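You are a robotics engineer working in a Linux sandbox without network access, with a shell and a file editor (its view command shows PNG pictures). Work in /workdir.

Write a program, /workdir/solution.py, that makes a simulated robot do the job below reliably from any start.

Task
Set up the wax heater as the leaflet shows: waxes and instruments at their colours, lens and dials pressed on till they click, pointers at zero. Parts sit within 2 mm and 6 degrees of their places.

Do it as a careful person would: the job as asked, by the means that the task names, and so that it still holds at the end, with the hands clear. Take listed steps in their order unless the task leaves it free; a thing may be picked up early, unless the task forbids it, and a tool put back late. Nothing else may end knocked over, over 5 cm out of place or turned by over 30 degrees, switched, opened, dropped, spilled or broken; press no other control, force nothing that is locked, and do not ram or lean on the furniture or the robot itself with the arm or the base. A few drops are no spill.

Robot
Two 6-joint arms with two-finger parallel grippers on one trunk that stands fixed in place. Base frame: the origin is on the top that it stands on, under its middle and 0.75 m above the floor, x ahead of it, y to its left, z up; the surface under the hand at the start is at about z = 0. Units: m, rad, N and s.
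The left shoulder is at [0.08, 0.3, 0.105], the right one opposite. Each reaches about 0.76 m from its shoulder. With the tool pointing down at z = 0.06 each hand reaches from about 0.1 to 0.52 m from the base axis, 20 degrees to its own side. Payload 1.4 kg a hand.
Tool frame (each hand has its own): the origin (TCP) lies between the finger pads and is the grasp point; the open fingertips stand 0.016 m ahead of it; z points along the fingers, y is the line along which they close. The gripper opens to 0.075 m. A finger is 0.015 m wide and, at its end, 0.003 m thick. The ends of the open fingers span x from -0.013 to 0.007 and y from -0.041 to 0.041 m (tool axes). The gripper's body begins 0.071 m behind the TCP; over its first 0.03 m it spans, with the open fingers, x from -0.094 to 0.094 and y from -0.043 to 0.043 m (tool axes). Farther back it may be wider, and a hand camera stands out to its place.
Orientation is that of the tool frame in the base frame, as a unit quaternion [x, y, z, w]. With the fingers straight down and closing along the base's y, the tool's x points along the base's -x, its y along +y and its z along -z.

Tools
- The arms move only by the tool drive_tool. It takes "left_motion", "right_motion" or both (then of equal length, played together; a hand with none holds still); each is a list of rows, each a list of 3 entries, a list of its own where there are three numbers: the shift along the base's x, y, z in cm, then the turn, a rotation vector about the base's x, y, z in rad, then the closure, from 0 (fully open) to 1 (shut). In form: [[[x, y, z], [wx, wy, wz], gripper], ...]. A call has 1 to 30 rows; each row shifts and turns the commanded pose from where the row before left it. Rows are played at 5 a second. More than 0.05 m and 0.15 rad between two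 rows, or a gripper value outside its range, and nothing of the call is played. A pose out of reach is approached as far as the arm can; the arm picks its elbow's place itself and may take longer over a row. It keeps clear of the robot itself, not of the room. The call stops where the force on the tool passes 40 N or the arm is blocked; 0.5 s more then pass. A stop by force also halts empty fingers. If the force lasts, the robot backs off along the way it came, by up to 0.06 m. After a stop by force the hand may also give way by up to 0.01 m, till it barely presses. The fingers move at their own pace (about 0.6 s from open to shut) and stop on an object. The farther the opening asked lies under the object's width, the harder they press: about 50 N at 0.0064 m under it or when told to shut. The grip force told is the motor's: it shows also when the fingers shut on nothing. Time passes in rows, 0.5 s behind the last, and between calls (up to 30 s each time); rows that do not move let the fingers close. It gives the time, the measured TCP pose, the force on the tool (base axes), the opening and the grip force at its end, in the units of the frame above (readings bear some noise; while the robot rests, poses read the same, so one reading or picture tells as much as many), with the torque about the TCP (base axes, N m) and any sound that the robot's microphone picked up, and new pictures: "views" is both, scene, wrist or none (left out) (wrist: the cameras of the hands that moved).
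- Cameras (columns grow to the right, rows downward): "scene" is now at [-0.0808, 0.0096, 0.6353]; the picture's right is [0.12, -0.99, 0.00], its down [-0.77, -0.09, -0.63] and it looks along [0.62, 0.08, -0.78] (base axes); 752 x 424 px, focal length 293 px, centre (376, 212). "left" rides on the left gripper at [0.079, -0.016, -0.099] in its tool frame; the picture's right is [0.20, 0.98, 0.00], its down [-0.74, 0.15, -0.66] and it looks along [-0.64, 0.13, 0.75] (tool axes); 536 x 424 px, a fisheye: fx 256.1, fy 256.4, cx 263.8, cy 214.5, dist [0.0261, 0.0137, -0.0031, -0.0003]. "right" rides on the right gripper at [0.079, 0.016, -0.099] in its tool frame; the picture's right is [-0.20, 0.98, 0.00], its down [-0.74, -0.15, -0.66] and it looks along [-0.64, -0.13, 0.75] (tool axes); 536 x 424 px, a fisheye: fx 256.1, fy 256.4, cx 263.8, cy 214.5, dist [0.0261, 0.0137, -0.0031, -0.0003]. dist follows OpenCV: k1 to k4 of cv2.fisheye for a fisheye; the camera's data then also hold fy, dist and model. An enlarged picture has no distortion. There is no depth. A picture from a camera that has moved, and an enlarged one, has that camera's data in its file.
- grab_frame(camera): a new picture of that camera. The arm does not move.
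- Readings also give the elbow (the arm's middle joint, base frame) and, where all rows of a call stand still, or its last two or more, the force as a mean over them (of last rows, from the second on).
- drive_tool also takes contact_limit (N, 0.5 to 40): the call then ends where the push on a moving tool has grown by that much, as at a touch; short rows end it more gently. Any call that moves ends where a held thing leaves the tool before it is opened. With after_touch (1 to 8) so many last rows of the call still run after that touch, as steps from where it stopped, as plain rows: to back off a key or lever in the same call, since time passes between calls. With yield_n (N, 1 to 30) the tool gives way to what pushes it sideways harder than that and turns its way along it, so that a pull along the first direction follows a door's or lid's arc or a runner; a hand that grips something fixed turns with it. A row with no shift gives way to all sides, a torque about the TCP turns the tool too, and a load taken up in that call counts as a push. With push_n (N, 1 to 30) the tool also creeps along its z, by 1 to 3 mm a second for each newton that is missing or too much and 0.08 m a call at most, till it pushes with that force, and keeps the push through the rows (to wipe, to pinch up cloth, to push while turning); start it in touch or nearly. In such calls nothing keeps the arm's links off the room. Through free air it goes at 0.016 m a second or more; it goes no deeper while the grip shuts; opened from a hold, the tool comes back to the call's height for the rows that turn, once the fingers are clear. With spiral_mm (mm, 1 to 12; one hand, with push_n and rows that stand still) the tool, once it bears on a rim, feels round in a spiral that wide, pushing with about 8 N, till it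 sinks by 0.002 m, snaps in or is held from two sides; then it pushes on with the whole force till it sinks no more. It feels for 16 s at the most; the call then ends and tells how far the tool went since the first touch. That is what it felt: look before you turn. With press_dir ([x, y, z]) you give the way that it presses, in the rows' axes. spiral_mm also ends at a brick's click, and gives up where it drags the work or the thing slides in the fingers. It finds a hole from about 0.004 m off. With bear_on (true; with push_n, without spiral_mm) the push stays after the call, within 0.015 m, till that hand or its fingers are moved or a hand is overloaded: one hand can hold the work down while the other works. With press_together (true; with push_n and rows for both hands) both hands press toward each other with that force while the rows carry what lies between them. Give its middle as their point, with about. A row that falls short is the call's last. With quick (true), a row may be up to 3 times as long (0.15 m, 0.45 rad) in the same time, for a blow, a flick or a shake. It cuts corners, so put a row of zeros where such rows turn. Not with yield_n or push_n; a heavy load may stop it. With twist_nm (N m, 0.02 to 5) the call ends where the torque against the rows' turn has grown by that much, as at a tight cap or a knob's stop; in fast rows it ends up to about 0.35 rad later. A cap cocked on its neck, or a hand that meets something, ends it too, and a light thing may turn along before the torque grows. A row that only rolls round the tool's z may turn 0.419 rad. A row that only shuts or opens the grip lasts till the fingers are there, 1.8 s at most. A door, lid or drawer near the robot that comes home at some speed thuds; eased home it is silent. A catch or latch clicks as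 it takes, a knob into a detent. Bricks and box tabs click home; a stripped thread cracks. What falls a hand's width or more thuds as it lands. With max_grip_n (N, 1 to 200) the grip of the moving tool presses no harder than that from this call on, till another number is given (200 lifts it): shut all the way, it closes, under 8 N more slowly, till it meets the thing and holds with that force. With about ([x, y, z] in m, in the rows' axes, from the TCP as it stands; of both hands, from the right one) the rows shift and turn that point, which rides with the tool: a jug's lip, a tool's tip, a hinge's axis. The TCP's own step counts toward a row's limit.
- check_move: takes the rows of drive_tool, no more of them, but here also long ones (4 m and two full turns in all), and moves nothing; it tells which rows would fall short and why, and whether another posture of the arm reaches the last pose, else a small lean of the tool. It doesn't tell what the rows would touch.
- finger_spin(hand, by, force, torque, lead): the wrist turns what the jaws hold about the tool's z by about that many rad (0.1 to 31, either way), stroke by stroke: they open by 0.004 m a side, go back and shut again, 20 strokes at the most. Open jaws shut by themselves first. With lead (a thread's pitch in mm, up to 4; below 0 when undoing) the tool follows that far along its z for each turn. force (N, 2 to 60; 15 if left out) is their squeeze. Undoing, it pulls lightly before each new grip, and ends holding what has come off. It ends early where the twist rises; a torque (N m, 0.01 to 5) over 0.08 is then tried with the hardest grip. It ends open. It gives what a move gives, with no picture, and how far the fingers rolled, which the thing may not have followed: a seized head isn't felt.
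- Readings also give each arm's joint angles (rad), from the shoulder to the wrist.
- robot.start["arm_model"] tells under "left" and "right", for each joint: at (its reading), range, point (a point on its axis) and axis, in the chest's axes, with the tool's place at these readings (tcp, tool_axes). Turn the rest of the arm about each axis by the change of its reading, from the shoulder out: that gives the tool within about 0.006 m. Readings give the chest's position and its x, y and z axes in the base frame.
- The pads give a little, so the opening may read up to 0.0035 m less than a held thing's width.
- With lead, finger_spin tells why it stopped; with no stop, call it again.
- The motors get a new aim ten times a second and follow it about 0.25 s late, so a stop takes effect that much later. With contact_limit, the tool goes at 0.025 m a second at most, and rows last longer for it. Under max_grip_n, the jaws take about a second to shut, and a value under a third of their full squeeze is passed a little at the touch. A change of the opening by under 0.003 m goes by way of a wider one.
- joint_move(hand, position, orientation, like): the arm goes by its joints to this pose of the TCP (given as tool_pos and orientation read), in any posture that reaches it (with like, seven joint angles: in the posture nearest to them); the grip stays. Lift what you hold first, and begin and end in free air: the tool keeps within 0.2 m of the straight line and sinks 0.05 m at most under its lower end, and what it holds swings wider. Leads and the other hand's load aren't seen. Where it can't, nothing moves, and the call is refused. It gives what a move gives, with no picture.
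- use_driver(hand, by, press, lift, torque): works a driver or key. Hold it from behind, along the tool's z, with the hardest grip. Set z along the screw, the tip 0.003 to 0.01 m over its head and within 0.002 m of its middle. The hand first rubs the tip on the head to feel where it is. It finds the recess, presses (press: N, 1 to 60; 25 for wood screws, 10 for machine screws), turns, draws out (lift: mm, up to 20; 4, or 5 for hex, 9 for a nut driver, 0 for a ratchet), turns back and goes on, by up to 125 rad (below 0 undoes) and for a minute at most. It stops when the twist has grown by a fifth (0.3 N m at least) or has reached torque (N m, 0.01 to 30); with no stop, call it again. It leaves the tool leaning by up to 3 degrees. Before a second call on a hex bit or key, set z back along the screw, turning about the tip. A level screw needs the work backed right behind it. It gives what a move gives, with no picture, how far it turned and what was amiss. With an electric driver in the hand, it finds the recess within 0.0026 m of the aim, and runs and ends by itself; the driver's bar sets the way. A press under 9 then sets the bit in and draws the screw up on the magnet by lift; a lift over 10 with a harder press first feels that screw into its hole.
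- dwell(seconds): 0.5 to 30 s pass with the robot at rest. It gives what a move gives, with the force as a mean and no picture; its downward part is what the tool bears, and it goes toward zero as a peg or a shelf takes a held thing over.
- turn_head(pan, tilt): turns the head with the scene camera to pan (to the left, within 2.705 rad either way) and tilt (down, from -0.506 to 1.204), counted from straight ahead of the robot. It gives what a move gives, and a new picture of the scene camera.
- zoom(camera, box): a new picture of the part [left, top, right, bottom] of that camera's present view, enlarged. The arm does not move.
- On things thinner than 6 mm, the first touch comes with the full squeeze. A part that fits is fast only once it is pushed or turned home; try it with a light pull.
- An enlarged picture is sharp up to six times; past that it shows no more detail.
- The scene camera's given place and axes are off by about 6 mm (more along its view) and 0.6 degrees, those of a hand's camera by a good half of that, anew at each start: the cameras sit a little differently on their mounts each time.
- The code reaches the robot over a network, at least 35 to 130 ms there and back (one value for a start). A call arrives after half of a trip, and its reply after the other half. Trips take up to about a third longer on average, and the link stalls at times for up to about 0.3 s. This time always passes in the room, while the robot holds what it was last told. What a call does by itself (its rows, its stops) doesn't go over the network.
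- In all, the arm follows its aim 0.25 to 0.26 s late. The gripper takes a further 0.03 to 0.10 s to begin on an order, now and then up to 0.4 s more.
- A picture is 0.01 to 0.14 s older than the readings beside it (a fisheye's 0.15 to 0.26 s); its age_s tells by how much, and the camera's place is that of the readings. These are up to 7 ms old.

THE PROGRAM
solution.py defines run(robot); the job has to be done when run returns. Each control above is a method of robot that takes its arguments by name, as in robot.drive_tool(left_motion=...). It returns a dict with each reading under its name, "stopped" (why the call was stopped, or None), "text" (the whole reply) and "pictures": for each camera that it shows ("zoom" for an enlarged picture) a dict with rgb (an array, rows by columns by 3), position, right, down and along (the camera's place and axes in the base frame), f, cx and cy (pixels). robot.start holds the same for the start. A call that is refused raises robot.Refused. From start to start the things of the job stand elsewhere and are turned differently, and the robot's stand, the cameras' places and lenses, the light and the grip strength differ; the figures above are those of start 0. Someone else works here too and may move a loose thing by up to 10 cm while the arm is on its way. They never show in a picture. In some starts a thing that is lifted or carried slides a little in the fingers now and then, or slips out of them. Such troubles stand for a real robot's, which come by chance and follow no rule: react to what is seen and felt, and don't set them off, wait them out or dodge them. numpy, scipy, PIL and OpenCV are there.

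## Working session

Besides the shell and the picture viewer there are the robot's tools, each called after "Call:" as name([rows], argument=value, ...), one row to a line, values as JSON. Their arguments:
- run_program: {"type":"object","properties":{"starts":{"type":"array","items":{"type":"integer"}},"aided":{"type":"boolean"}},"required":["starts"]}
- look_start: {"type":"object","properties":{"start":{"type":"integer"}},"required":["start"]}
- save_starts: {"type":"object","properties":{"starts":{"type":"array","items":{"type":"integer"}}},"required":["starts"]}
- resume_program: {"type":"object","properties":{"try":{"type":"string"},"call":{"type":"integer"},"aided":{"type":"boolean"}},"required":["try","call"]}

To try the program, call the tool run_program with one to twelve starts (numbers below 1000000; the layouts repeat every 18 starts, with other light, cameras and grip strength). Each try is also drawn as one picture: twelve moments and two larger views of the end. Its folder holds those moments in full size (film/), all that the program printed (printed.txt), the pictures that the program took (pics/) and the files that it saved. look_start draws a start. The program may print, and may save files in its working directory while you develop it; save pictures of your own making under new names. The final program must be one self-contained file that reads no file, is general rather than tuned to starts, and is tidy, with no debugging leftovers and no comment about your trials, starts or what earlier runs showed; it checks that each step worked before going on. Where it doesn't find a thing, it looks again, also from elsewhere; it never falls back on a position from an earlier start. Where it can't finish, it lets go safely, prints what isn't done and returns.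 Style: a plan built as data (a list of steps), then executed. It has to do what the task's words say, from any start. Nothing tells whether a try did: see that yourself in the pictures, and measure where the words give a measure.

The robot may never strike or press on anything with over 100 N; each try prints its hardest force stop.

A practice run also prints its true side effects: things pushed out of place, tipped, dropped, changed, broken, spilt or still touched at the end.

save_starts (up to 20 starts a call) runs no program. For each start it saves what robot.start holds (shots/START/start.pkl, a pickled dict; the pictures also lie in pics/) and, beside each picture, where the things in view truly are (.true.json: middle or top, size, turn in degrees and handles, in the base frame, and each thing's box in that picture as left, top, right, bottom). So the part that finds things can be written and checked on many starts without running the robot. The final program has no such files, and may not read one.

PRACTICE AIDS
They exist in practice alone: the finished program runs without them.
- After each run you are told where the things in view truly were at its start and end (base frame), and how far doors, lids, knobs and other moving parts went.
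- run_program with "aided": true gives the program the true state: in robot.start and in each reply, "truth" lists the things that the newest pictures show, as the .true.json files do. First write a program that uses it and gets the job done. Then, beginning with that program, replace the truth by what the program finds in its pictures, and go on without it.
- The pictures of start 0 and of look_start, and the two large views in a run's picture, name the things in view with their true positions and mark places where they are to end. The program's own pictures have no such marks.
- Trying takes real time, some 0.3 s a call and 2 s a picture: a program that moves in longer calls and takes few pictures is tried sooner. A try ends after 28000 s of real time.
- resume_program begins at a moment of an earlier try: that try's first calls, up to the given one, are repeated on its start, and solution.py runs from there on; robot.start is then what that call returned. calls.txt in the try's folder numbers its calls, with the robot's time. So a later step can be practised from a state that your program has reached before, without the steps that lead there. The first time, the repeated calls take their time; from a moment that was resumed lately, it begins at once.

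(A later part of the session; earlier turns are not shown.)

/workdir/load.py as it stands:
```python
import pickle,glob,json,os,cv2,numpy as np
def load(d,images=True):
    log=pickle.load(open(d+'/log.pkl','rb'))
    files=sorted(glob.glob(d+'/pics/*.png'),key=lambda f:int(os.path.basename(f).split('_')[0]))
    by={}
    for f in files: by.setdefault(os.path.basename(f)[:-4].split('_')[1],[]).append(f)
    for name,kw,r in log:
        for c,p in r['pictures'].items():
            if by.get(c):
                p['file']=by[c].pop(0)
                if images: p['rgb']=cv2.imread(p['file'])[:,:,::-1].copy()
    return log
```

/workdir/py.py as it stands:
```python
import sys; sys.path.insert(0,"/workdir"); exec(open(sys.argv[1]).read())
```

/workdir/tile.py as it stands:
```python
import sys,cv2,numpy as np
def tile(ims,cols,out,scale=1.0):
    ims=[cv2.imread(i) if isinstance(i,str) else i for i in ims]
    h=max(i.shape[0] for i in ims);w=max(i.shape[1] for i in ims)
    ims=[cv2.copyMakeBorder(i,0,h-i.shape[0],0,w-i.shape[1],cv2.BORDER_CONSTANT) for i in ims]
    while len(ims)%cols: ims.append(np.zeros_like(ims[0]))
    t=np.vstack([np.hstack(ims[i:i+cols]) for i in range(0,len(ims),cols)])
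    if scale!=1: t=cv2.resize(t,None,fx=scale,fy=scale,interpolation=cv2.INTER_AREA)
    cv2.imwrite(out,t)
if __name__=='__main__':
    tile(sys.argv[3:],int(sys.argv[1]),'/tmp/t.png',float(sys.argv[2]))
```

```bash
cd /workdir; grep -v "settle\|heater\|  mat\|  down" runs/018_start62/out.txt | cut -c1-260 | awk -F'[][]' '$2>=215 && $2<=400' | head -70; ls runs/018_start62 | head -20
```

```text
[215]   hold 0.695 [-0.5  0.1  0.5 -2.2  0.1  0.4] 13.8
[225]   seated lid on the red wax 0.693 1 0.634 [-0.1 -0.   0. ]
[225] STEP lens on the lamp 515
[225]  move right 3.73 last [ 280.3 -522.8    7.9] 16 [0, 0]
[229]   locate lens 0.907 [-1.3 -2.8 -2. ] 1 True
[232]   gripped 14.9 41.8
[236] FAULT lens 1 [ 311.2 -275.8   96.5]
[236] TROUBLE the held thing left the tool
[236] STEP lens on the lamp 538
[244] survey [ 334.  -219.2    0. ] stan:0.83(394,-408,1.0) inst:0.97(456,-510,1.0) inst:0.97(455,-440,1.0) inst:0.96(455,-580,1.0) dial:0.92(165,-291,1.0) plug:0.89(362,15,1.0) plug:0.89(451,-342,1.0) plug:0.83(114,44,1.0) lid:0.72(344,116,1.0) pot:0.65(577,2
[248]   seated pot in the pink well 0.76 0.788 0.283 [ 0.4 -0.4 -0. ]
[249]   seated lid on the red wax 0.802 1 0.683 [-0.1 -0.3  0. ]
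[252] sweep [ 300. -300.   10.] lens:0.77(316,-305,-0.9)
[252] STEP lens on the lamp 585
[255]   locate lens 0.45 [-4.6 -0.5  5. ] -1 True
[255] TROUBLE no lens where it was seen
[255] STEP lens on the lamp 596
[264] survey [ 333.8 -218.3    0. ] stan:0.83(394,-408,1.0) inst:0.98(456,-510,1.0) inst:0.97(455,-440,1.0) inst:0.96(455,-580,1.0) dial:0.92(165,-291,1.0) plug:0.90(362,15,1.0) plug:0.89(451,-342,1.0) plug:0.83(114,44,1.0) lid:0.72(345,116,1.0) pot:0.65(577,2
[268]   seated pot in the pink well 0.771 0.788 0.275 [ 0.4 -0.2 -0. ]
[269]   seated lid on the red wax 0.794 1 0.71 [-0.  -0.4  0. ]
[272] sweep [ 300. -300.   10.] 
[275] sweep [ 100. -400.   10.] 
[278] sweep [ 460. -220.   10.] 
[280] sweep [ 280. -140.   10.] 
[283] sweep [ 440. -440.   10.] 
[287] sweep [ 100. -200.   10.] 
[290] sweep [120. 280.  10.] 
[292] sweep [ 260. -520.   10.] 
[294] sweep [100.   0.  10.] 
[296] sweep [400. -80.  10.] 
[298] sweep [ 440. -660.   10.] 
[302] sweep [ 80. 360.  10.] 
[306] sweep [  60. -620.   10.] 
[309] sweep [300. 120.  10.] 
[312] sweep [560.  80.  10.] 
[315] sweep [ 240. -740.   10.] 
[317] sweep [ 600. -520.   10.] 
[320] sweep [460. 280.  10.] 
[324] sweep [ 240. -220.   56.] 
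[329] sweep [  0. 140.  10.] 
[329] STEP lens on the lamp 781
[338] survey [ 333.8 -218.2    0. ] stan:0.83(394,-408,1.0) inst:0.97(456,-510,1.0) inst:0.97(455,-440,1.0) inst:0.96(455,-580,1.0) dial:0.92(165,-291,1.0) plug:0.90(362,15,1.0) plug:0.89(451,-342,1.0) plug:0.84(114,44,1.0) lid:0.72(344,116,1.0) pot:0.67(577,2
[342]   seated pot in the pink well 0.771 0.788 0.227 [ 0.3 -0.4 -0. ]
[343]   seated lid on the red wax 0.789 1 0.719 [-0.  -0.3  0. ]
[346] sweep [ 300. -300.   10.] lens:0.78(316,-304,-0.9)
[346] STEP lens on the lamp 827
[349]   locate lens 0.466 [-4.2 -1.2  4.8] -1 True
[349] TROUBLE no lens where it was seen
[349] STEP lens on the lamp 840
[358] survey [ 334.1 -218.3    0. ] stan:0.83(394,-408,1.0) inst:0.98(456,-510,1.0) inst:0.97(455,-440,1.0) inst:0.96(455,-580,1.0) dial:0.92(165,-291,1.0) plug:0.89(362,15,1.0) plug:0.89(451,-342,1.0) plug:0.84(114,44,1.0) lid:0.72(345,116,1.0) pot:0.65(577,2
[362]   seated pot in the pink well 0.763 0.793 0.737 [ 0.5 -0.4  0. ]
[363]   seated lid on the red wax 0.794 1 0.997 [ 0.2 -0.3  0. ]
[366] sweep [ 300. -300.   10.] 
[369] sweep [ 100. -400.   10.] 
[372] sweep [ 460. -220.   10.] 
[375] sweep [ 280. -140.   10.] 
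[378] sweep [ 440. -440.   10.] 
[382] sweep [ 100. -200.   10.] 
[386] sweep [120. 280.  10.] 
[388] sweep [ 260. -520.   10.] 
[390] sweep [100.   0.  10.] 
[392] sweep [400. -80.  10.] 
[394] sweep [ 440. -660.   10.] 
[398] sweep [ 80. 360.  10.] 
calls.txt
film
film.png
kept.pkl
log.pkl
out.txt
pics
printed.txt
solution.py
```

```bash
cd /workdir; grep -v "settle\|heater\|  mat\|  down" runs/018_start65/out.txt | cut -c1-200 | grep -v "sweep \[[^]]*\] *$" | tail -n +40 | head -110
```

```text
[135]   gripped 25.8 20.2
[140] FAULT plug 1 [366.8  41.1 122.8]
[140] TROUBLE the held thing left the tool
[140] STEP red wax in its pot 315
[148] survey [365.3 -36.4   0. ] stan:0.93(182,-80,1.0) inst:0.98(455,-380,1.0) lens:0.98(183,-291,1.0) inst:0.98(456,-310,1.0) inst:0.96(456,-240,1.0) plug:0.92(631,198,1.0) dial:0.90(259,-277,1.0) p
[151]   seated pot in the red well 0.736 0.798 0.678 [0.7 0.1 0. ]
[152]   seated pot in the pink well 0.735 0.798 0.34 [ 0.1 -0.1 -0. ]
[153]   seated red wax in its pot 48 1
[153] STEP lid on the red wax 357
[153]  move left 2.54 last [230.6 106.4   5. ] 14 [10, 10]
[156]   locate lid 0.575 [-0.3  2.2  0.7] 0.93 False
[160]   gripped 13.6 19.2
[163] FAULT lid 0 [247.3  78.   97.6]
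[163] TROUBLE the held thing left the tool
[163] STEP lid on the red wax 402
[171] survey [364.7 -36.7   0. ] stan:0.94(183,-80,1.0) inst:0.98(456,-310,1.0) inst:0.98(455,-380,1.0) lens:0.97(183,-291,1.0) inst:0.97(456,-240,1.0) plug:0.92(631,198,1.0) dial:0.90(259,-277,1.0) p
[174]   seated pot in the red well 0.745 0.798 0.643 [ 0.1 -0.1 -0. ]
[175]   seated pot in the pink well 0.726 0.798 0.307 [ 0.3 -0.3 -0. ]
[176]   seated red wax in its pot 48 1
[179]   locate pot 0.498 [-0.   2.4  0.2] -0.037 True
[181]   locate lid 0.499 [ 1.5  0.8 -0.1] -0.656 True
[183] sweep [240.  80.  10.] pot:0.63(270,207,0.0)
[185]   locate pot 0.895 [ 1.4  3.  -1.1] 1 True
[187]   locate pot 0.648 [ 0.  -3.1  1.1] -0.00622 True
[198] sweep [440.  20.  10.] lid:0.59(370,-63,1.0)
[200]   locate lid 0.18 [-3.8  2.2  1.4] 0.999 True
[246] STEP lid on the red wax 677
[246]  move left 2.36 last [302.2 289.3   7.1] 14 [9, 10]
[250]   locate lid 0.737 [-0.8  1.1  0.7] 1 True
[255]   gripped 13.6 18.7
[258]   hold 0.758 [ 0.3 -0.4 -1.4 12.1  0.7  2.1] 13.6
[268]   seated lid on the red wax 0.656 0.983 0.953 [ 0.6  0.5 -0. ]
[268] STEP lens on the lamp 715
[270]  move right 3.79 last [ 182.9 -291.    -0. ] 16 [0, 0]
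[274]   locate lens 0.913 [-1.3 -0.6 -1.5] 1 True
[279]   gripped 14.7 49.9
[283] FAULT lens 0 [ 193.4 -293.2   77.5]
[283] TROUBLE the held thing left the tool
[283] STEP lens on the lamp 742
[292] survey [367.4 -34.1   0. ] stan:0.93(182,-80,1.0) inst:0.98(456,-380,1.0) inst:0.98(456,-310,1.0) inst:0.96(456,-240,1.0) lens:0.96(182,-292,1.0) plug:0.92(631,198,1.0) dial:0.91(259,-277,1.0) p
[294]   locate lid 0.488 [-1.  -0.6  1.7] -0.666 True
[327] sweep [160.  20.  10.] lid:0.59(420,24,0.9)
[329]   locate lid 0.0419 [ -4.5 -19.8  -4. ] 1 True
[331] sweep [ 500. -200.   10.] lid:0.60(374,-123,-1.0)
[333]   locate lid 0.182 [ -1.4 -13.9  25.6] 0.919 False
[356] STEP lens on the lamp 984
[358]  move right 3.79 last [ 181.8 -291.6   -0. ] 16 [0, 0]
[362]   locate lens 0.909 [-0.8 -0.2 -1. ] 1 True
[367]   gripped 14.7 50.2
[371]   hold 0.9 [ -0.   -0.1  -0.2 -21.5   0.1  -0. ] 14.7
[384]   seated lens on the lamp 0.865 1 0.32 [ 1.4 -3.  -0. ]
[384] STEP left dial at zero 1.02e+03
[385]  move right 2.87 last [ 258.6 -277.3    8. ] 25 [9, 10]
[389]   locate dial 0.769 [-0.1 -0.4 -0.3] 1 True
[393]   gripped 24.1 49.7
[397] FAULT dial 0.404 [307.5  31.4 141.5]
[397] TROUBLE the held thing left the tool
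[397] STEP left dial at zero 1.05e+03
[405] survey [365.6 -35.6   0. ] stan:0.93(183,-80,1.0) inst:0.98(455,-380,1.0) inst:0.98(456,-310,1.0) inst:0.97(456,-240,1.0) plug:0.92(631,198,1.0) plug:0.86(493,66,1.0) plug:0.80(202,288,-0.0) dia
[408]   seated pot in the pink well 0.8 0.793 0.177 [-0.2  0.2 -0. ]
[409]   seated lid on the red wax 0.773 1 0.899 [-0.3  0.4 -0. ]
[410]   seated lens on the lamp 0.855 0.863 0.292 [ 3.2 -2.1 -0. ]
[468] STEP left dial at zero 1.28e+03
[468]  move right 2.95 last [336.3 -57.8  46. ] 25 [9, 10]
[473]   locate dial 0.705 [-0.3  0.4  0.1] 1 True
[477]   gripped 24.1 50.2
[480]   hold 0.807 [  0.9  -0.   -0.5  -1.5   5.2 -11.6] 24.1
[493]   seated left dial at zero 0.797 1 0.502 [-2.  -0.8 -0. ]
[493] STEP stand in its frame 1.32e+03
[493]  move right 7.67 relay [182.8 -80.6  -0. ] 22 [1, 0]
[496]   locate stand 0.769 [ 0.5 -1.3 -1.6] 0.998 True
[502]   gripped 21.8 20.1
[505] FAULT stand 0 [184.5 -80.3  85.6]
[505] TROUBLE the held thing left the tool
[505] STEP stand in its frame 1.35e+03
[513] survey [366.6 -35.9   0. ] stan:0.93(182,-82,1.0) inst:0.98(456,-380,1.0) inst:0.97(456,-310,1.0) inst:0.97(456,-240,1.0) plug:0.92(631,198,1.0) plug:0.86(493,66,1.0) plug:0.78(202,288,-0.0) lid
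[575] STEP stand in its frame 1.59e+03
[575]  move right 7.67 relay [182.1 -81.9  -0.2] 22 [1, 0]
[579]   locate stand 0.784 [ 0.4 -0.5 -0.8] 0.999 True
[582]   gripped 21.8 20.6
[586]   hold 0.76 [ 0.7  0.1 -0.6 -5.6 14.9 -2.2] 21.8
[590] STEP stand in its frame 1.63e+03
[590]  move right 2.47 last [ 259.1 -520.6    0. ] 22 [19, 19]
[593]   locate stand 0.718 [0.4 0.5 2.3] 0.999 True
[596]   gripped 21.8 20
[598] TROUBLE stopped in row 10 (right hand): the held thing left the tool; the commanded pose is now the measured one
[598] STEP stand in its frame 1.65e+03
[606] survey [366.6 -35.9   0. ] stan:0.88(357,-423,1.0) inst:0.98(456,-380,1.0) inst:0.98(456,-310,1.0) inst:0.97(456,-240,1.0) plug:0.92(631,198,1.0) plug:0.86(493,66,1.0) plug:0.79(202,288,-0.0) li
[663] STEP stand in its frame 1.87e+03
[663]  move right 2.45 last [ 357.1 -423.9    7.6] 22 [19, 19]
[667]   locate stand 0.642 [-0.4  0.4 -0.8] 1 True
[672]   gripped 21.7 19.3
[675]   hold 0.745 [ 0.1  0.1  0.9 -5.9  7.2 -2.9] 21.7
[689]   seated stand in its frame 0.787 0.752 0.615 [ 1.3 -0.2  0.2]
[689] STEP orange instrument in its ring 1.92e+03
[689]  move right 1.9 last [ 455.7 -310.2    8. ] 9 [20, 19]
[692]   locate instrument 0.958 [ 2.  -2.6 -1.1] 1 True
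[695]   gripped 8 35.9
[699] FAULT instrument 0.106 [ 437.9 -309.3  140.5]
[699] TROUBLE the held thing left the tool
[699] STEP orange instrument in its ring 1.94e+03
[707] survey [366.5 -35.8   0. ] inst:0.98(455,-380,1.0) inst:0.97(456,-240,1.0) inst:0.95(390,-315,0.0) plug:0.93(631,198,1.0) plug:0.86(493,66,1.0) plug:0.80(202,288,-0.0) lid:0.76(273,428,1.0) lid:
[767] STEP orange instrument in its ring 2.16e+03
[767]  move right 17.1 last [ 444.2 -314.9   12.5] 9 [39, 50]
[770]   locate instrument 0.898 [ 2.2 -0.5 -2.8] 0.000627 True
[774]   gripped 7.8 35.8
[777]   hold 0.542 [ -1.9  -0.3  -0.2   2.8 -18.1   3.4] 7.8
[788]   seated orange instrument in its ring 0.61 0.549 1.53 [-2.7 -1.4 -0. ]
[788] STEP purple instrument in its ring 2.2e+03
[788]  move right 3.48 last [ 455.5 -380.1    8. ] 9 [20, 19]
```

```bash
cd /workdir; cat show.py | head -40; python3 show.py runs/018_start62 4 0.7 252 255 272 346 && echo ok; grep -v "settle\|heater\|  mat\|  down" runs/018_start65/out.txt | cut -c1-330 | grep -v "sweep \[[^]]*\] *$" | tail -n 16
```

```text
# usage: py.py show.py DIR COLS SCALE call... : zoom pictures of these calls with the kept fit drawn (suffix r = raw)
from lib import *
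d=sys.argv[1] if '/' in sys.argv[1] else 'runs/'+sys.argv[1]
log=load(d,False); K=kept(d); ims=[]
for a in sys.argv[4:]:
    n=int(a.rstrip('r')); pic=dict(list(log[n][2]['pictures'].values())[0]); pic['rgb']=cv2.imread(pic['file'])[:,:,::-1].copy()
    v=View(pic); im=v.rgb[:,:,::-1].copy()
    for k in K:
        if k[0]==n and k[1] in('locate','hold','inspect','fit') and not a.endswith('r'):
            kind=list(STOCK)[k[3]] if k[3]>=0 else None; v.p,v.R=k[5].p,k[5].R
            pose={'locate':lambda:k[4],'fit':lambda:k[4],'hold':lambda:k[6]@k[4],'inspect':lambda:k[6]}[k[1]]()
            im=draw(Fit(v,HeaterShape() if kind is None else kind.whole if k[1]=='hold' else kind.shape),pose,1,im)
    if im.shape[1]!=536 or im.shape[0]!=536: im=cv2.resize(im,(536,536*im.shape[0]//im.shape[1])); im=np.pad(im,((0,536-im.shape[0]),(0,0),(0,0)))
    cv2.putText(im,a,(5,30),0,1,(0,0,255),2); ims.append(im)
tile(ims,int(sys.argv[2]),'/tmp/t.png',float(sys.argv[3]))
ok
  File "solution.py", line 1868, in sweep
    view, known = arm.picture(points[i], 0.14), [s for part in room.loose for s in part.solids()]
                  ~~~~~~~~~~~^^^^^^^^^^^^^^^^^
  File "solution.py", line 1218, in picture
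    view = self.link.zoom(self.hand, self.lens, (self.tool() @ self.mount).inv @ point, radius)
  File "solution.py", line 1327, in zoom
    return View(self.call('zoom', camera=camera, box=box)['pictures']['zoom'])
                ~~~~~~~~~^^^^^^^^^^^^^^^^^^^^^^^^^^^^^^^^
  File "solution.py", line 1294, in call
    reply = getattr(self.robot, name)(**arguments)
  File "solution.py", line 2375, in call
    if s.n > CAP: raise SystemError('call cap')
                  ^^^^^^^^^^^^^^^^^^^^^^^^^^^^^
SystemError: call cap

[1101] cpu 1.28e+03 MB 407
```

View /tmp/t.png

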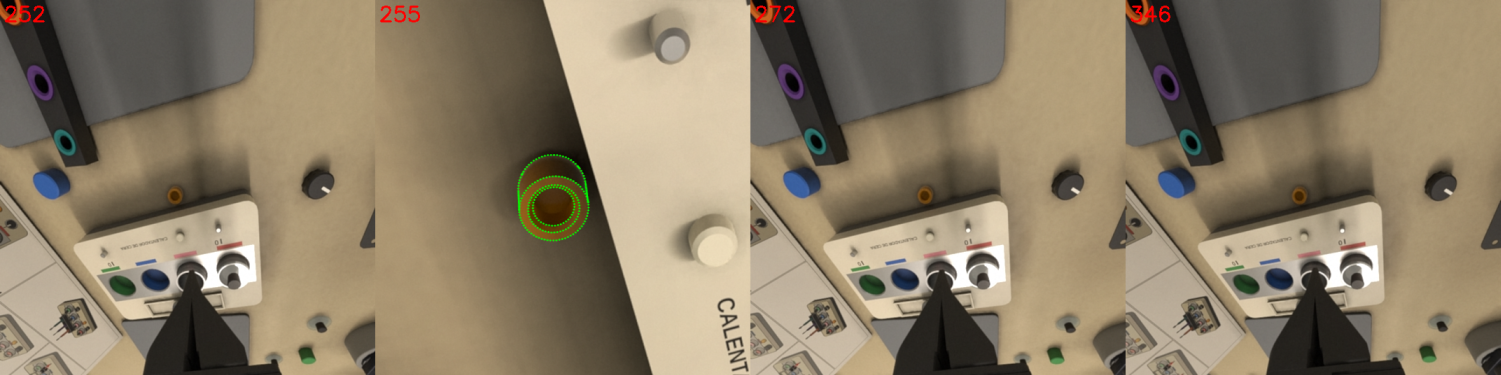

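```bash
cd /workdir; grep -v "settle\|heater\|  mat\|  down" runs/018_start65/out.txt | cut -c1-400 | grep -v "sweep \[[^]]*\] *$" | awk -F'[][]' '$2>=788 && $2<=1100' | head -30; cat src/parts.py
```

```text
[788]   seated orange instrument in its ring 0.61 0.549 1.53 [-2.7 -1.4 -0. ]
[788] STEP purple instrument in its ring 2.2e+03
[788]  move right 3.48 last [ 455.5 -380.1    8. ] 9 [20, 19]
[791]   locate instrument 0.861 [ 1.6 -3.4 -0.8] 1 True
[795]   gripped 8 35.4
[799] FAULT instrument 0.302 [ 425.2 -139.4  271.9]
[799] TROUBLE the held thing left the tool
[799] STEP purple instrument in its ring 2.23e+03
[807] survey [367.4 -35.1   0. ] inst:0.96(456,-240,1.0) plug:0.92(631,198,1.0) inst:0.92(403,-148,1.0) plug:0.87(493,66,1.0) plug:0.80(202,288,-0.0) lid:0.74(273,427,1.0) lid:0.70(373,362,1.0) pot:0.66(269,206,-0.0) pot:0.65(445,349,1.0) dial:0.60(156,-354,1.0)
[810]   seated pot in the pink well 0.812 0.792 0.276 [ 0.3 -0.3 -0. ]
[811]   seated lid on the red wax 0.698 1 0.936 [-0.2  0.3 -0. ]
[812]   seated lens on the lamp 0.802 1 0.0887 [ 1.5 -1.   0. ]
[813]   seated left dial at zero 0.904 0.87 0.167 [0.7 2.  0. ]
[814]   seated stand in its frame 0.766 0.683 0.677 [ 3.4 -1.5 -0.1]
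[815]   seated orange instrument in its ring 0.907 1 0.9 [ 1.4 -0.6  0. ]
[851] sweep [380. -20.  56.] lid:0.58(370,-60,1.0)
[853]   locate lid 0.183 [-3.4  1.6  0.4] 0.999 True
[872] STEP purple instrument in its ring 2.47e+03
[872]  move right 4.97 last [ 405.1 -161.4   -0.5] 9 [5, 19]
[876]   locate instrument 0.889 [  8.8 -10.8 -49.3] 0.000337 True
[878]   locate instrument 0.886 [ 2.  -0.7 -1.9] 0.000787 True
[878] TROUBLE no way to reach the instrument
[878] STEP purple instrument in its ring 2.5e+03
[886] survey [364.6 -37.5   0. ] inst:0.97(456,-240,1.0) plug:0.92(631,198,1.0) inst:0.92(402,-148,1.0) plug:0.87(493,66,1.0) plug:0.79(202,288,0.0) lid:0.75(273,427,1.0) lid:0.71(373,362,1.0) pot:0.68(269,206,0.0) pot:0.65(445,349,1.0) dial:0.60(156,-354,1.0)
[889]   seated pot in the pink well 0.836 0.798 0.151 [ 0.3  0.3 -0. ]
[890]   seated lid on the red wax 0.808 1 0.868 [0.  0.1 0. ]
[891]   seated lens on the lamp 0.702 1 0.137 [ 7.4 -2.  -0. ]
[892]   seated left dial at zero 0.873 0.825 0.114 [-0.9 -0.2 -0.1]
[893]   seated stand in its frame 0.778 0.628 0.609 [4.7 0.1 0.9]
[894]   seated orange instrument in its ring 0.892 1 0.924 [-0.8 -0.4 -0. ]


# ---------------------------------------------------------------- the parts
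MAT = 0.008


class Kind:
    """What is known of a kind of part. Its origin is the middle of its underside; sizes are in mm.
    bulk: stacked pieces (from, to, half length[, half width]); blot: the size of its patch of colour;
    rests: the turns about y, in degrees, in which it can lie."""

    def __init__(self, name, colour, shape, bulk, blot, rests, whole=None):
        self.name, self.colour, self.shape, self.whole = name, colour, shape, whole or shape
        self.blot, self.rests = blot / 1000, rests
        self.pieces = [Solid(Pose(Z * (a + b) / 2000), np.array([r[0], r[-1], (b - a) / 2]) / 1000, len(r) == 1)
                       for a, b, *r in bulk]
        self.hull = np.vstack([piece.corners() for piece in self.pieces])
        self.height = self.hull[:, 2].max()
        self.middle = Z * self.height * (0.65 if name == 'lid' else 0.5)
        self.radius = np.linalg.norm(self.hull - self.middle, axis=1).max()
        self.is_round = self.pieces[0].is_round

    def solids(self, pose):
        return [Solid(pose @ piece.pose, piece.half, piece.is_round) for piece in self.pieces]

    def resting(self, point, R, level):
        """The pose with these axes whose middle is over point and that just touches the level."""
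        return Pose([*(point - R @ self.middle)[:2], level - (self.hull @ R[2]).min()], R)

    def seen_resting(self, eye, point, R, level):
        """The same, with its middle on the line from an eye through point."""
        height = (self.resting(point, R, level) @ self.middle)[2]
        return self.resting(eye + (point - eye) * (height - eye[2]) / (point[2] - eye[2]), R, level)

    def settled(self, R):
        """The axes nearest to R in which the part lies flat."""
        ups = [np.array([np.sin(a), 0, np.cos(a)]) for a in np.radians(self.rests)]
        if self.is_round:
            ups = [rot(Z * np.arctan2(R[2, 1], R[2, 0])) @ up for up in ups]
        else:
            ups += [Y, -Y]
        up = R @ max(ups, key=lambda up: up @ R[2])
        return rot(np.cross(up, Z) / np.sinc(np.arccos(min(up[2], 1)) / np.pi)) @ R

    def attitudes(self, upright):
        """The ways in which it may stand, upright or nearly so, or else lie."""
        turns = [rot(Z * a) for a in np.arange(12 if self.is_round else 24) * np.pi / (6 if self.is_round else 12)]
        if not self.is_round:
            return turns if upright else [R @ rot(np.array(v) * np.pi / 2) for v in (X, Y, -Y, 2 * X) for R in turns]
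        if upright:
            return [np.eye(3)] + [R @ rot(Y * 0.36) @ R.T for R in turns[::2] if self.name != 'instrument']
        if self.name == 'instrument':
            turns += [R @ rot(Z * np.pi / 12) for R in turns]
        return [R @ rot(Y * np.radians(a)) for a in self.rests[1:] for R in turns[:1 if a == 180 else None]]


def instrument(colour, is_whole):
    """Its outline: the whole of it, or the part of the handle that shows above a holder."""
    low, steel = (MARKED, PLAIN) if is_whole else (SKIP, SKIP)
    return Turned([(0, 0, SKIP, 0), (3.5, 0, low, 0), (4.5, 1, low, 0), (4.5, 26, MARKED, 0), (4.5, 71.5, MARKED, 0), (2.7, 78, MARKED, 0),
                   (1.2, 78.01, steel, 0), (1.2, 90, SKIP, 0), (1.4, 106.2, steel, 0), (1.2, 107.1, steel, 0), (0, 107.1, SKIP, 0)],
                  hue_tone(CHROMA[colour], 3 if is_whole else 0.8), 0.0008)


POT = Kind('pot', 'steel', Turned([(0, 0, PLAIN, 0), (16.5, 0, PLAIN, 0), (18, 1.6, CREASE, 0), (18, 38, PLAIN, 2), (16.45, 38, CREASE, 2),
                                   (15.5, 37, SKIP, 1), (15.5, 2, SKIP, 0), (0, 2, SKIP, 0)]), [(0, 38, 18)], 30, (0, 90, 180))
PLUGS = [Kind('plug', c, Turned([(0, 0.15, MARKED, 0), (12.25, 0.15, MARKED, 1), (13.33, 1.2, MARKED, 1), (13.33, 24.8, MARKED, 1),
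                                 (12.25, 25.85, MARKED, 1), (0, 25.85, SKIP, 0)], hue_tone(CHROMA[c])), [(0, 26, 13.5)], 24, (0, 90)) for c in WAXES]
LID = Kind('lid', 'dark', LidShape(), [(0, 6, 15.1), (6, 8.5, 19.5), (8.5, 23, 7.5)], 14, (0, 129, 180))
LENS = Kind('lens', 'amber', Turned([(0, 6, SKIP, 0), (4.7, 6, SKIP, 0), (4.7, 1.1, PLAIN, 1), (5.8, 0, CREASE, 2), (7.83, 0, MARKED, 1)]
                                    + [(7.83 * np.cos(a), 9.6 + 4.2 * np.sin(a), MARKED, 0) for a in np.linspace(0, np.pi / 2, 7)],
                                    hue_tone(CHROMA['amber'], 5), 0.0007, 0.0002), [(0, 11.5, 8), (11.5, 14, 3)], 14, (0, 90, 157, 180))
DIAL = Kind('dial', 'dark', DialShape(), [(0, 16, 13)], 22, (0, 90, 180))
STAND = Kind('stand', 'dark', StandShape(), [(0, 30, 54, 11)], 30, (0, 90, 180, 270))
INSTRUMENTS = [Kind('instrument', c, instrument(c, False), [(0, 108, 4.5)], 10, (0, 90), instrument(c, True)) for c in HANDLES]
STOCK = {STAND: 1, **{k: 1 for k in PLUGS + INSTRUMENTS}, LENS: 1, DIAL: 2, LID: 4, POT: 4}


class Part:
    """A loose part. is_surveyed: whether the head's camera was the last to see it; is_checked: whether a hand's camera
    has seen it close up; failures: moves that did not lift it."""

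    def __init__(self, kind, pose, score=1.0):
        self.kind, self.pose, self.score = kind, pose, score
        self.is_surveyed, self.is_checked, self.failures = False, False, []

    @property
    def middle(self):
        return self.pose @ self.kind.middle

    def solids(self):
        return self.kind.solids(self.pose)
```

```bash
cd /workdir; python3 show.py runs/018_start65 4 0.7 179 181 187 294 200 876 878 853 && echo ok
```

```text
ok
```

```bash
cd /workdir; cat src/fit.py; cat replay.py; ls dump
```

```text
# ---------------------------------------------------------------- fitting outlines to pictures
def segment(a, b, step, tag):
    """Edge samples: rows of point, tangent and tag. Seen from outside, the marked side lies to the left."""
    a, b = np.array(a, float), np.array(b, float)
    n = max(1, int(np.linalg.norm(b - a) / step + 0.5))
    points = a + (b - a) * ((np.arange(n) + 0.5) / n)[:, None]
    return np.column_stack([points, np.tile(unit(b - a), (n, 1)), np.full(n, tag)])


def circle(centre, radius, n, tag):
    a = 2 * np.pi * (np.arange(n) + 0.5) / n
    c, s, o = np.cos(a), np.sin(a), np.zeros(n)
    return np.column_stack([np.column_stack([c, s, o]) * radius + centre, -s, c, o, np.full(n, tag)])


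def rectangle(x0, x1, y0, y1, z, step, tag):
    c = [(x0, y0, z), (x1, y0, z), (x1, y1, z), (x0, y1, z)]
    return np.vstack([segment(c[i], c[(i + 1) % 4], step, tag) for i in range(4)])


def sample(image, px):
    return cv2.remap(image, px.astype(np.float32), None, cv2.INTER_LINEAR, borderMode=cv2.BORDER_REPLICATE)


def spread(shift, turn):
    """Information matrix of a pose that is known to within these shifts and turns."""
    return np.diag(1.0 / np.concatenate([np.broadcast_to(shift, 3), np.broadcast_to(turn, 3)]) ** 2)


# A tone tells how an edge looks: weights for the relative step in red, green and blue toward the
# marked side, a weight for the step's size, and how much the edge counts in a fit's score.
def step_tone(inner, outer):
    step = np.log(np.divide(inner, outer))
    gain = 1 / (0.2 * np.linalg.norm(step))
    return [*(2 * gain * unit(step)), -gain, 1]


def hue_tone(chroma, plain=0.8):
    step = np.array([chroma[0], 0, chroma[1]])
    return [*(unit(step - step.mean()) / (0.05 + 0.07 * np.linalg.norm(step))), plain, 1]


DARK_TONE, LIGHT_TONE = [-2.4, -2.4, -2.4, 0, 1], [1.6, 1.6, 1.6, 0, 1]
PLAIN_TONE, CREASE_TONE = [0, 0, 0, 12, 1], [0, 0, 0, 12, 0.3]


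class Fit:
    """Moves a shape till its edges lie on a picture's edges. Blur may swell the whole outline by about BLEED pixels.
    score: the share of its edges that are found; cover: the same, with edges that crowd together counted once; seen: the share in view."""
    BLEED = 0.3

    def __init__(self, view, shape, screens=()):
        self.view, self.shape, self.screens = view, shape, screens
        self.tones = np.array(shape.tones, np.float32)
        self.pose, self.info, self.score, self.cover, self.seen = None, np.zeros((6, 6)), 0.0, 0.0, 0.0

    def lay(self, pose, most=260):
        """The visible edge samples: points, pixels, normals (toward the marked side) and tones."""
        view = self.view
        edges = self.shape.edges(pose.inv @ view.p)
        edges = edges[::len(edges) // most + 1]
        P = pose @ edges[:, :3]
        u = view.project(P)
        t = view.project(P + edges[:, 3:6] @ pose.R.T * 1e-4) - u
        t /= np.linalg.norm(t, axis=1, keepdims=True) + 1e-12
        ok = view.shows(P, u)
        for screen in self.screens:
            ok &= ~screen.hides(P, view.p)
        self.seen = ok.mean() if len(ok) else 0.0
        return P[ok], u[ok], np.column_stack([t[:, 1], -t[:, 0]])[ok], self.tones[edges[ok, 6].astype(int)]

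    @staticmethod
    def contrast(step, tones):
        return (step @ tones[:, :3, None])[..., 0] + np.sqrt((step * step) @ np.ones(3, np.float32)) * tones[:, 3:4]

    def strength(self, u, n, tones, half, step):
        """How well the picture matches each edge at offsets along its normal."""
        s = np.arange(-half - 3, half + 4) * step
        at, image = u[:, None] + n[:, None] * s[None, :, None], self.view.blurred(step)
        line = sum(sample(image, at + n[:, None, ::-1] * [k, -k]) for k in (-1.3 * step, 0, 1.3 * step)) / 3
        return s[3:-3], self.contrast((line[:, 4:-2] - line[:, 2:-4]) / ((line[:, 6:] + line[:, :-6]) / 2 + 15), tones)

    def run(self, pose, info, reach, prior=None):
        """Refines pose, searching reach pixels around the edges. info tells how well prior is known."""
        prior = prior or pose
        self.pose, self.score = pose, 0.0
        known = np.pad(info, (0, 1))
        known[6, 6] = 1 / (self.BLEED ** 2 + (getattr(self.shape, 'slack', 0) * self.scale(pose.p)) ** 2)
        stages = [reach]
        while stages[-1] > 3.1:
            stages.append(max(3.0, stages[-1] * 0.55))
        for reach in stages + stages[-1:]:
            P, u, n, tones = self.lay(pose)
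            if len(P) < 10:
                return self
            step = 1 if reach <= 9 else 2 if reach <= 20 else 4
            s, g = self.strength(u, n, tones, int(np.ceil(reach / step)) + 1, step)
            left, mid, right = g[:, :-2], g[:, 1:-1], g[:, 2:]
            peak = np.where((mid >= left) & (mid > right), np.tanh(np.maximum(mid, 0)) ** 2, 0)
            where = s[1:-1] + step * np.clip(0.5 * (left - right) / np.minimum(left - 2 * mid + right, -1e-9), -0.5, 0.5)
            slope = ((self.view.project(P + np.eye(3)[:, None] * 1e-5) - u) * n).sum(2).T * 1e5
            J = np.column_stack([slope, np.cross(P - pose.p, slope), np.ones(len(P))])
            off, d = np.append(pose.minus(prior), 0), np.zeros(7)
            for width in np.geomspace(reach * 0.6, max(0.8, reach * 0.2), 5):
                like = peak * np.exp(-0.5 * ((where - (J @ d)[:, None]) / width) ** 2)
                like /= like.sum(1, keepdims=True) + 0.08
                weight = like.sum(1) * min(1.0, 60.0 / len(P)) / (0.6 * width) ** 2
                goal = (like * where).sum(1) / (like.sum(1) + 1e-9)
                H = J.T @ (J * weight[:, None])
                d = np.linalg.solve(H + known, J.T @ (weight * goal) - known @ off)
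            pose = pose.moved(d[:3], d[3:6])
        slack = max(1.0, 2e-4 * np.linalg.norm(slope, axis=1).mean())
        support = (peak * np.exp(-0.5 * ((where - (J @ d)[:, None]) / slack) ** 2)).max(1)
        self.info = H[:6, :6] - np.outer(H[6, :6], H[6, :6]) / (H[6, 6] + known[6, 6])
        self.pose, self.score = pose, float(np.average(support, weights=tones[:, 4]))
        crowd = np.exp(-((u[:, None] - u) ** 2).sum(2) / (4 * slack) ** 2) @ tones[:, 4]
        self.cover = float(np.average(support, weights=tones[:, 4] / crowd))
        return self

    def search(self, pose, info, reach, step):
        """Shifts pose to where its outline meets the most edges; gives it and a score."""
        P, u, n, tones = self.lay(pose, 90)
        if len(P) < 10:
            return pose, 0.0
        g = np.arange(-(reach // step), reach // step + 1) * step
        shifts = np.array([(x, y) for x in g for y in g if x * x + y * y <= 1.3 * reach ** 2], np.float32)
        grid = np.tile((u + n * step).astype(np.float32), len(shifts)) + shifts.ravel()
        across = np.tile((n * 2 * step).astype(np.float32), len(shifts))
        a, b = (sample(self.view.blurred(step), at.reshape(len(u), -1, 2)) for at in (grid, grid - across))
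        match = np.tanh(np.maximum(self.contrast((a - b) / ((a + b) / 2 + 15), tones), 0))
        total = tones[:, 4] @ match / tones[:, 4].sum() * (1 - 0.08 * (shifts ** 2).sum(1) / reach ** 2)
        mid = P.mean(0)
        ray = self.view.rays(self.view.project(mid) + shifts[np.argmax(total)])
        depth = ray @ info[:3, :3] @ (mid - self.view.p) / (ray @ info[:3, :3] @ ray)
        return pose.moved(self.view.p + ray * depth - mid), float(total.max())

    def scale(self, point):
        """Pixels per metre at a point."""
        return self.view.f[0] / max(0.03, (point - self.view.p) @ self.view.R[:, 2])

    def near(self, poses, reach, info, keep=1):
        """The best fit within about reach metres of any of these poses."""
        scale = self.scale(poses[0].p)
        coarse = scale * max(0.0015, reach / 16)
        step = 2 if coarse < 3 else 4 if coarse < 7 else 8
        found = sorted((self.search(p, info, max(step, scale * reach), step) for p in poses), key=lambda f: -f[1])
        fits = [copy.copy(self).run(pose, info, max(1.5 * step + 2, 0.003 * scale)) for pose, _ in found[:keep]]
        return max(fits, key=lambda f: f.score)

    def sighting(self, known, doubt):
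        """Where the camera stood, with its information matrix, if the thing is at known to within doubt."""
        eye = known @ self.pose.inv @ Pose(self.view.p, self.view.R)
        info = self.info - self.info @ np.linalg.solve(self.info + doubt, self.info)
        lever = np.eye(6)
        lever[:3, 3:] = np.cross(known.p - eye.p, np.eye(3))
        return eye, lever.T @ info @ lever
# replay.py RUN [last]: replays the run's own program on its log; dumps the arguments of find_loose / locate
import sys,os,pickle,types,copy,cv2,numpy as np
from load import load
run=sys.argv[1]; last=int(sys.argv[2]) if len(sys.argv)>2 else 10**6
d='/workdir/runs/'+run; out='/workdir/dump/'+run; os.makedirs(out,exist_ok=True); os.chdir(out)
log=load(d,False)
def full(r):
    r=dict(r); r['pictures']={c:dict(p,rgb=cv2.imread(p['file'])[:,:,::-1].copy()) for c,p in r['pictures'].items()}; return r
class Robot:
    class Refused(Exception): pass
    n=0; start=full(log[0][2])
    def __getattr__(s,name):
        def call(**kw):
            Robot.n+=1
            if Robot.n>min(last,len(log)-1): sys.exit()
            a,k,r=log[Robot.n]
            if a!=name: print('diverged',Robot.n,a,name); sys.exit()
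            return full(r)
        return call
m=types.ModuleType('sol'); sys.modules['sol']=m
exec(compile(open(d+'/solution.py').read(),'sol','exec'),m.__dict__)
class P(pickle.Pickler):
    def persistent_id(s,o):
        if isinstance(o,m.Kind): return ('kind',list(m.STOCK).index(o))
        if isinstance(o,(m.Move,m.Arm)): return ('none',0)
def dump(tag,view,*a):
    v=copy.copy(view); v.blurs={}; v.rgb=cv2.imencode('.png',v.rgb)[1] if v.rgb.shape[1]>1000 else list(log[Robot.n][2]['pictures'].values())[0]['file']
    P(open('%04d_%s.pkl'%(Robot.n,tag),'wb')).dump((v,*a))
fl=m.find_loose
def find_loose(view,room,*a):
    r=copy.copy(room); r.loose=list(room.loose); dump('loose',view,room,*a); return fl(view,room,*a)
m.find_loose=find_loose
sm=m.Watcher.see_mats; seen=set()
def see_mats(s,view,point,screens):
    if Robot.n not in seen: seen.add(Robot.n); dump('locate',view,s.room,sys._getframe(1).f_locals['part'])
    return sm(s,view,point,screens)
m.Watcher.see_mats=see_mats
m.run(Robot())
017_start35
017_start40
first
```

View /tmp/t.png

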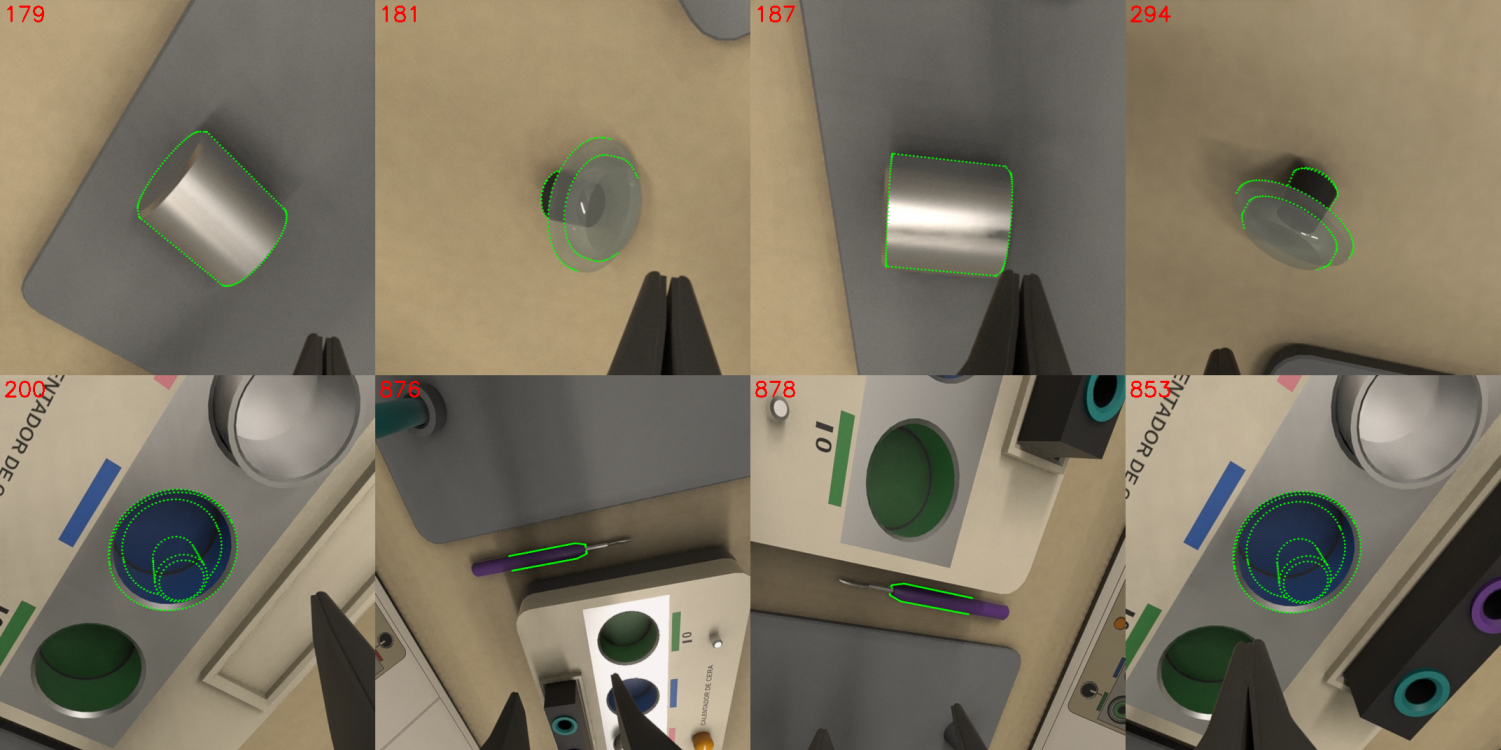

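```bash
cd /workdir; (timeout 500 python3 replay.py 018_start62 256 > /tmp/r62.txt 2>&1 &) ; timeout 550 python3 replay.py 018_start65 190 > /tmp/r65.txt 2>&1; sleep 5; ls dump/018_start62 dump/018_start65 | tr '\n' ' '; cat /tmp/r62.txt /tmp/r65.txt; cat lib.py
```

```text
dump/018_start62: 0014_loose.pkl 0038_locate.pkl 0040_locate.pkl 0055_loose.pkl 0057_locate.pkl 0060_locate.pkl 0085_locate.pkl 0102_loose.pkl 0105_locate.pkl 0130_locate.pkl 0149_loose.pkl 0152_locate.pkl 0183_locate.pkl 0199_loose.pkl 0207_locate.pkl 0229_locate.pkl 0244_loose.pkl out.txt  dump/018_start65: 0014_loose.pkl 0038_loose.pkl 0043_locate.pkl 0058_loose.pkl 0062_locate.pkl 0087_locate.pkl 0103_loose.pkl 0108_locate.pkl 0131_locate.pkl 0148_loose.pkl 0156_locate.pkl 0171_loose.pkl 0179_locate.pkl 0181_locate.pkl 0183_loose.pkl 0185_locate.pkl 0187_locate.pkl 0190_loose.pkl kept.pkl log.pkl out.txt import sys,os
sys.path.insert(0,'/workdir')
from load import load
from tile import tile
for f in 'kin cam fit turned shapes parts survey space arm plan motion sight job'.split():
    if os.path.exists(f'/workdir/src/{f}.py'): exec(compile(open(f'/workdir/src/{f}.py').read(),f'/workdir/src/{f}.py','exec'))
np.set_printoptions(precision=4,suppress=True,linewidth=170)
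def draw(fit,pose=None,scale=1,im=None,col=(0,255,0),rad=6):
    if im is None: im=cv2.resize(fit.view.rgb[:,:,::-1],None,fx=scale,fy=scale,interpolation=cv2.INTER_CUBIC).copy()
    P,u,n,t=fit.lay(pose or fit.pose,2000)
    for a in u: cv2.circle(im,tuple(np.round(((a+.5)*scale-.5)*8).astype(int)),rad,col,-1,cv2.LINE_AA,3)
    return im
def pano(d):
    log=load(d if '/' in str(d) else f'/workdir/runs/008_start{d}')
    return stitch([View(r['pictures']['zoom']) for a,k,r in log if a=='zoom' and k['camera']=='scene'][:6],900),log
def say(*a): pass
def keep(*a): pass
def kept(d):
    import pickle
    def un(x):
        if isinstance(x,tuple): return Pose(x[1],x[2]) if len(x)==3 and isinstance(x[0],str) and x[0]=='Pose' else tuple(un(y) for y in x)
        return x
    return [un(k) for k in pickle.load(open(d+'/kept.pkl','rb'))]
def undump(f):
    import pickle
    class U(pickle.Unpickler):
        def find_class(s,mod,name): return globals()[name] if mod=='sol' else super().find_class(mod,name)
        def persistent_load(s,pid): return list(STOCK)[pid[1]] if pid[0]=='kind' else None
    v,*a=U(open(f,'rb')).load()
    v.rgb=cv2.imread(v.rgb)[:,:,::-1].copy() if isinstance(v.rgb,str) else cv2.imdecode(v.rgb,1)
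    return (v,*a)
```

```bash
cd /workdir; grep -H "locate" runs/01[5678]_*/out.txt | awk '$4<0.56' | sed 's/runs\///; s/\/out.txt//' | cut -c1-110 | awk '{k=$1; sub(/:.*/,"",k); n[k $3]++; if(n[k $3]<=4) print}' | head -70; cat t_reg.py
```

```text
015_start10:[354]   locate lid 0.00598 [-0.6 31.1 -3.1] 1 True
015_start10:[356]   locate lid 0.00791 [-6.2 32.  -0.1] 1 True
015_start11:[318]   locate lid 0.524 [ 0.  -0.3  1.1] 0.932 False
015_start11:[339]   locate lid 0.539 [-10.1  10.9  -9.6] 1 True
015_start22:[161]   locate pot 0.407 [ 1.7  3.3 -4.1] -0.212 False
015_start22:[182]   locate pot 0.373 [1.9 1.4 0.2] -0.22 False
015_start22:[243]   locate plug 0.00248 [ 9.4 -2.   0. ] 1 True
015_start22:[245]   locate plug 0.00134 [ 19.4 -24.6  -1.7] 1 True
015_start23:[327]   locate lid 0.552 [ 3.3  1.9 -3. ] 1 True
015_start23:[546]   locate stand 0.018 [-26.5   8.1   0.4] 8.77e-05 True
015_start23:[548]   locate stand 0.323 [-15.    9.  -42.9] 0.000286 True
015_start23:[589]   locate stand 0.479 [-1.9 -0.7  5.2] -0.000375 True
015_start23:[612]   locate stand 0.452 [-3.8 -1.4  3.9] 0.0112 True
016_start14:[349]   locate lens 0.55 [ 0.  -3.9 -2.5] 0.999 True
016_start14:[800]   locate lens 0.275 [ 0.3  0.2 -1.7] 0.998 True
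016_start14:[804]   locate lens 0.553 [-0.9 -6.1  7.8] -1 True
016_start15:[62]   locate pot 0.138 [ -8.6 -17.4   3.6] -0.0474 True
016_start15:[110]   locate pot 0.0483 [12.  24.6  0.7] 1 True
016_start15:[166]   locate pot 0.0329 [-8.3 -8.2  0.4] 1 True
016_start15:[231]   locate pot 0.157 [-29.8   9.1   0.8] 1 True
016_start15:[357]   locate lid 0.547 [ 3.5 -0.3  0.1] 1 True
016_start17:[107]   locate pot 0.36 [-11.4  22.2   7. ] 0.891 False
016_start17:[109]   locate pot 0.102 [ 4.  16.1 -1.2] 1 True
016_start17:[125]   locate pot 0.322 [-24.8  23.9   1.6] 0.858 False
016_start17:[127]   locate pot 0.28 [27.3 -1.   4.1] -0.0048 True
016_start41:[472]   locate stand 0.477 [-0.5  3.7 -1.7] 0.000724 True
017_start18:[161]   locate pot 0.0377 [-15.6 -17.7   0.7] 1 True
017_start18:[163]   locate pot 0.0529 [-20.3  12.2   1.1] -0.00129 True
017_start18:[292]   locate lid 0.532 [-1.3  0.5  0.3] 1 True
017_start18:[352]   locate lid 0.519 [-0.3  3.1 -0.2] 1 True
017_start21:[331]   locate lid 0.544 [-2.4  0.3 -1.8] 1 True
017_start32:[389]   locate lens 0.487 [ 3.9  0.3 -5.9] 0.0293 True
017_start35:[177]   locate pot 0.387 [-5.1 -3.3 10.9] 0.0199 True
017_start35:[179]   locate pot 0.32 [-15.3  -5.7   6. ] 0.0261 False
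017_start35:[240]   locate pot 0.304 [-11.7  10.9   8.3] 0.943 False
017_start35:[328]   locate pot 0.39 [-19.  -12.4  10.7] 0.921 False
017_start40:[94]   locate pot 0.0802 [-17.7   6.5   4.6] 1 True
017_start40:[100]   locate pot 0.0338 [-13.7 -17.8  -1.8] 1 True
017_start40:[108]   locate pot 0.0824 [-14.   -7.7   2.6] 1 True
017_start40:[115]   locate pot 0.0456 [ 13.6 -12.8   3. ] 1 True
018_start56:[38]   locate lid 0.556 [-1.8  3.2  1.4] 1 True
018_start56:[60]   locate pot 0.271 [ 15.1 -17.   -0.4] 0.0105 True
018_start56:[175]   locate pot 0.512 [-0.1 -1.3 -2.6] 0.0401 True
018_start56:[294]   locate dial 0.45 [ 0.7 -1.9  5.8] 0.949 False
018_start57:[102]   locate pot 0.074 [-13.1   5.3  -0.4] 1 True
018_start57:[105]   locate pot 0.042 [  9.3 -25.2   0.7] 0.00164 True
018_start57:[349]   locate dial 0.413 [ 0.9  1.7 -2.3] -1 True
018_start57:[366]   locate dial 0.465 [-0.6  1.3  1.5] -1 True
018_start57:[375]   locate dial 0.184 [-0.  -4.2  3.6] 0.124 False
018_start57:[479]   locate dial 0.0379 [-20.1 -12.8   1.9] 0.259 False
018_start62:[255]   locate lens 0.45 [-4.6 -0.5  5. ] -1 True
018_start62:[349]   locate lens 0.466 [-4.2 -1.2  4.8] -1 True
018_start65:[179]   locate pot 0.498 [-0.   2.4  0.2] -0.037 True
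018_start65:[181]   locate lid 0.499 [ 1.5  0.8 -0.1] -0.656 True
018_start65:[200]   locate lid 0.18 [-3.8  2.2  1.4] 0.999 True
018_start65:[294]   locate lid 0.488 [-1.  -0.6  1.7] -0.666 True
018_start65:[329]   locate lid 0.0419 [ -4.5 -19.8  -4. ] 1 True
018_start65:[956]   locate instrument 0.0924 [-14.6  22.9  35.1] 0.999 True
018_start66:[112]   locate pot 0.227 [ 1.4 -2.5  9.8] -0.0502 True
018_start66:[334]   locate stand 0.538 [-0.5 -0.5  1.8] 1 True
018_start66:[353]   locate stand 0.54 [-0.3 -0.4  1.5] 1 True
018_start66:[402]   locate instrument 0.11 [ 69.3 -13.2 -49.6] -0.000415 True
# regression of find_loose on dumps: t_reg.py K PATTERN [n]
from lib import *
import glob,re,json,time
for cur in sorted(glob.glob(sys.argv[3]))[:int(sys.argv[4]) if len(sys.argv)>4 else None][int(sys.argv[2])::2]:
    v,room,wanted,*a=undump(cur); t=time.time()
    found=find_loose(v,room,wanted,*a)
    if 'first' in cur:
        miss=[k.name for k,n in wanted.items() for _ in range(n-sum(p.kind is k for p in found))]
        odd=['%s:%.2f(%.0f,%.0f,%.1f)'%(p.kind.name[:4],p.score,*p.middle[:2]*1000,p.pose.up[2]) for p in found if p.score<0.66 or p.pose.up[2]<0.5 and p.kind not in PLUGS]
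        print(cur[11:-10],int(re.search(r'start(\d+)',cur)[1])%18,'missing',*miss,'|',*odd,flush=True)
    else:
        o=['%.2f(%.0f,%.0f,%.1f)'%(p.score,*p.middle[:2]*1000,p.pose.up[2]) for p in found if p.kind is POT]
        if o: print(cur[-14:-10],*o,flush=True)
```

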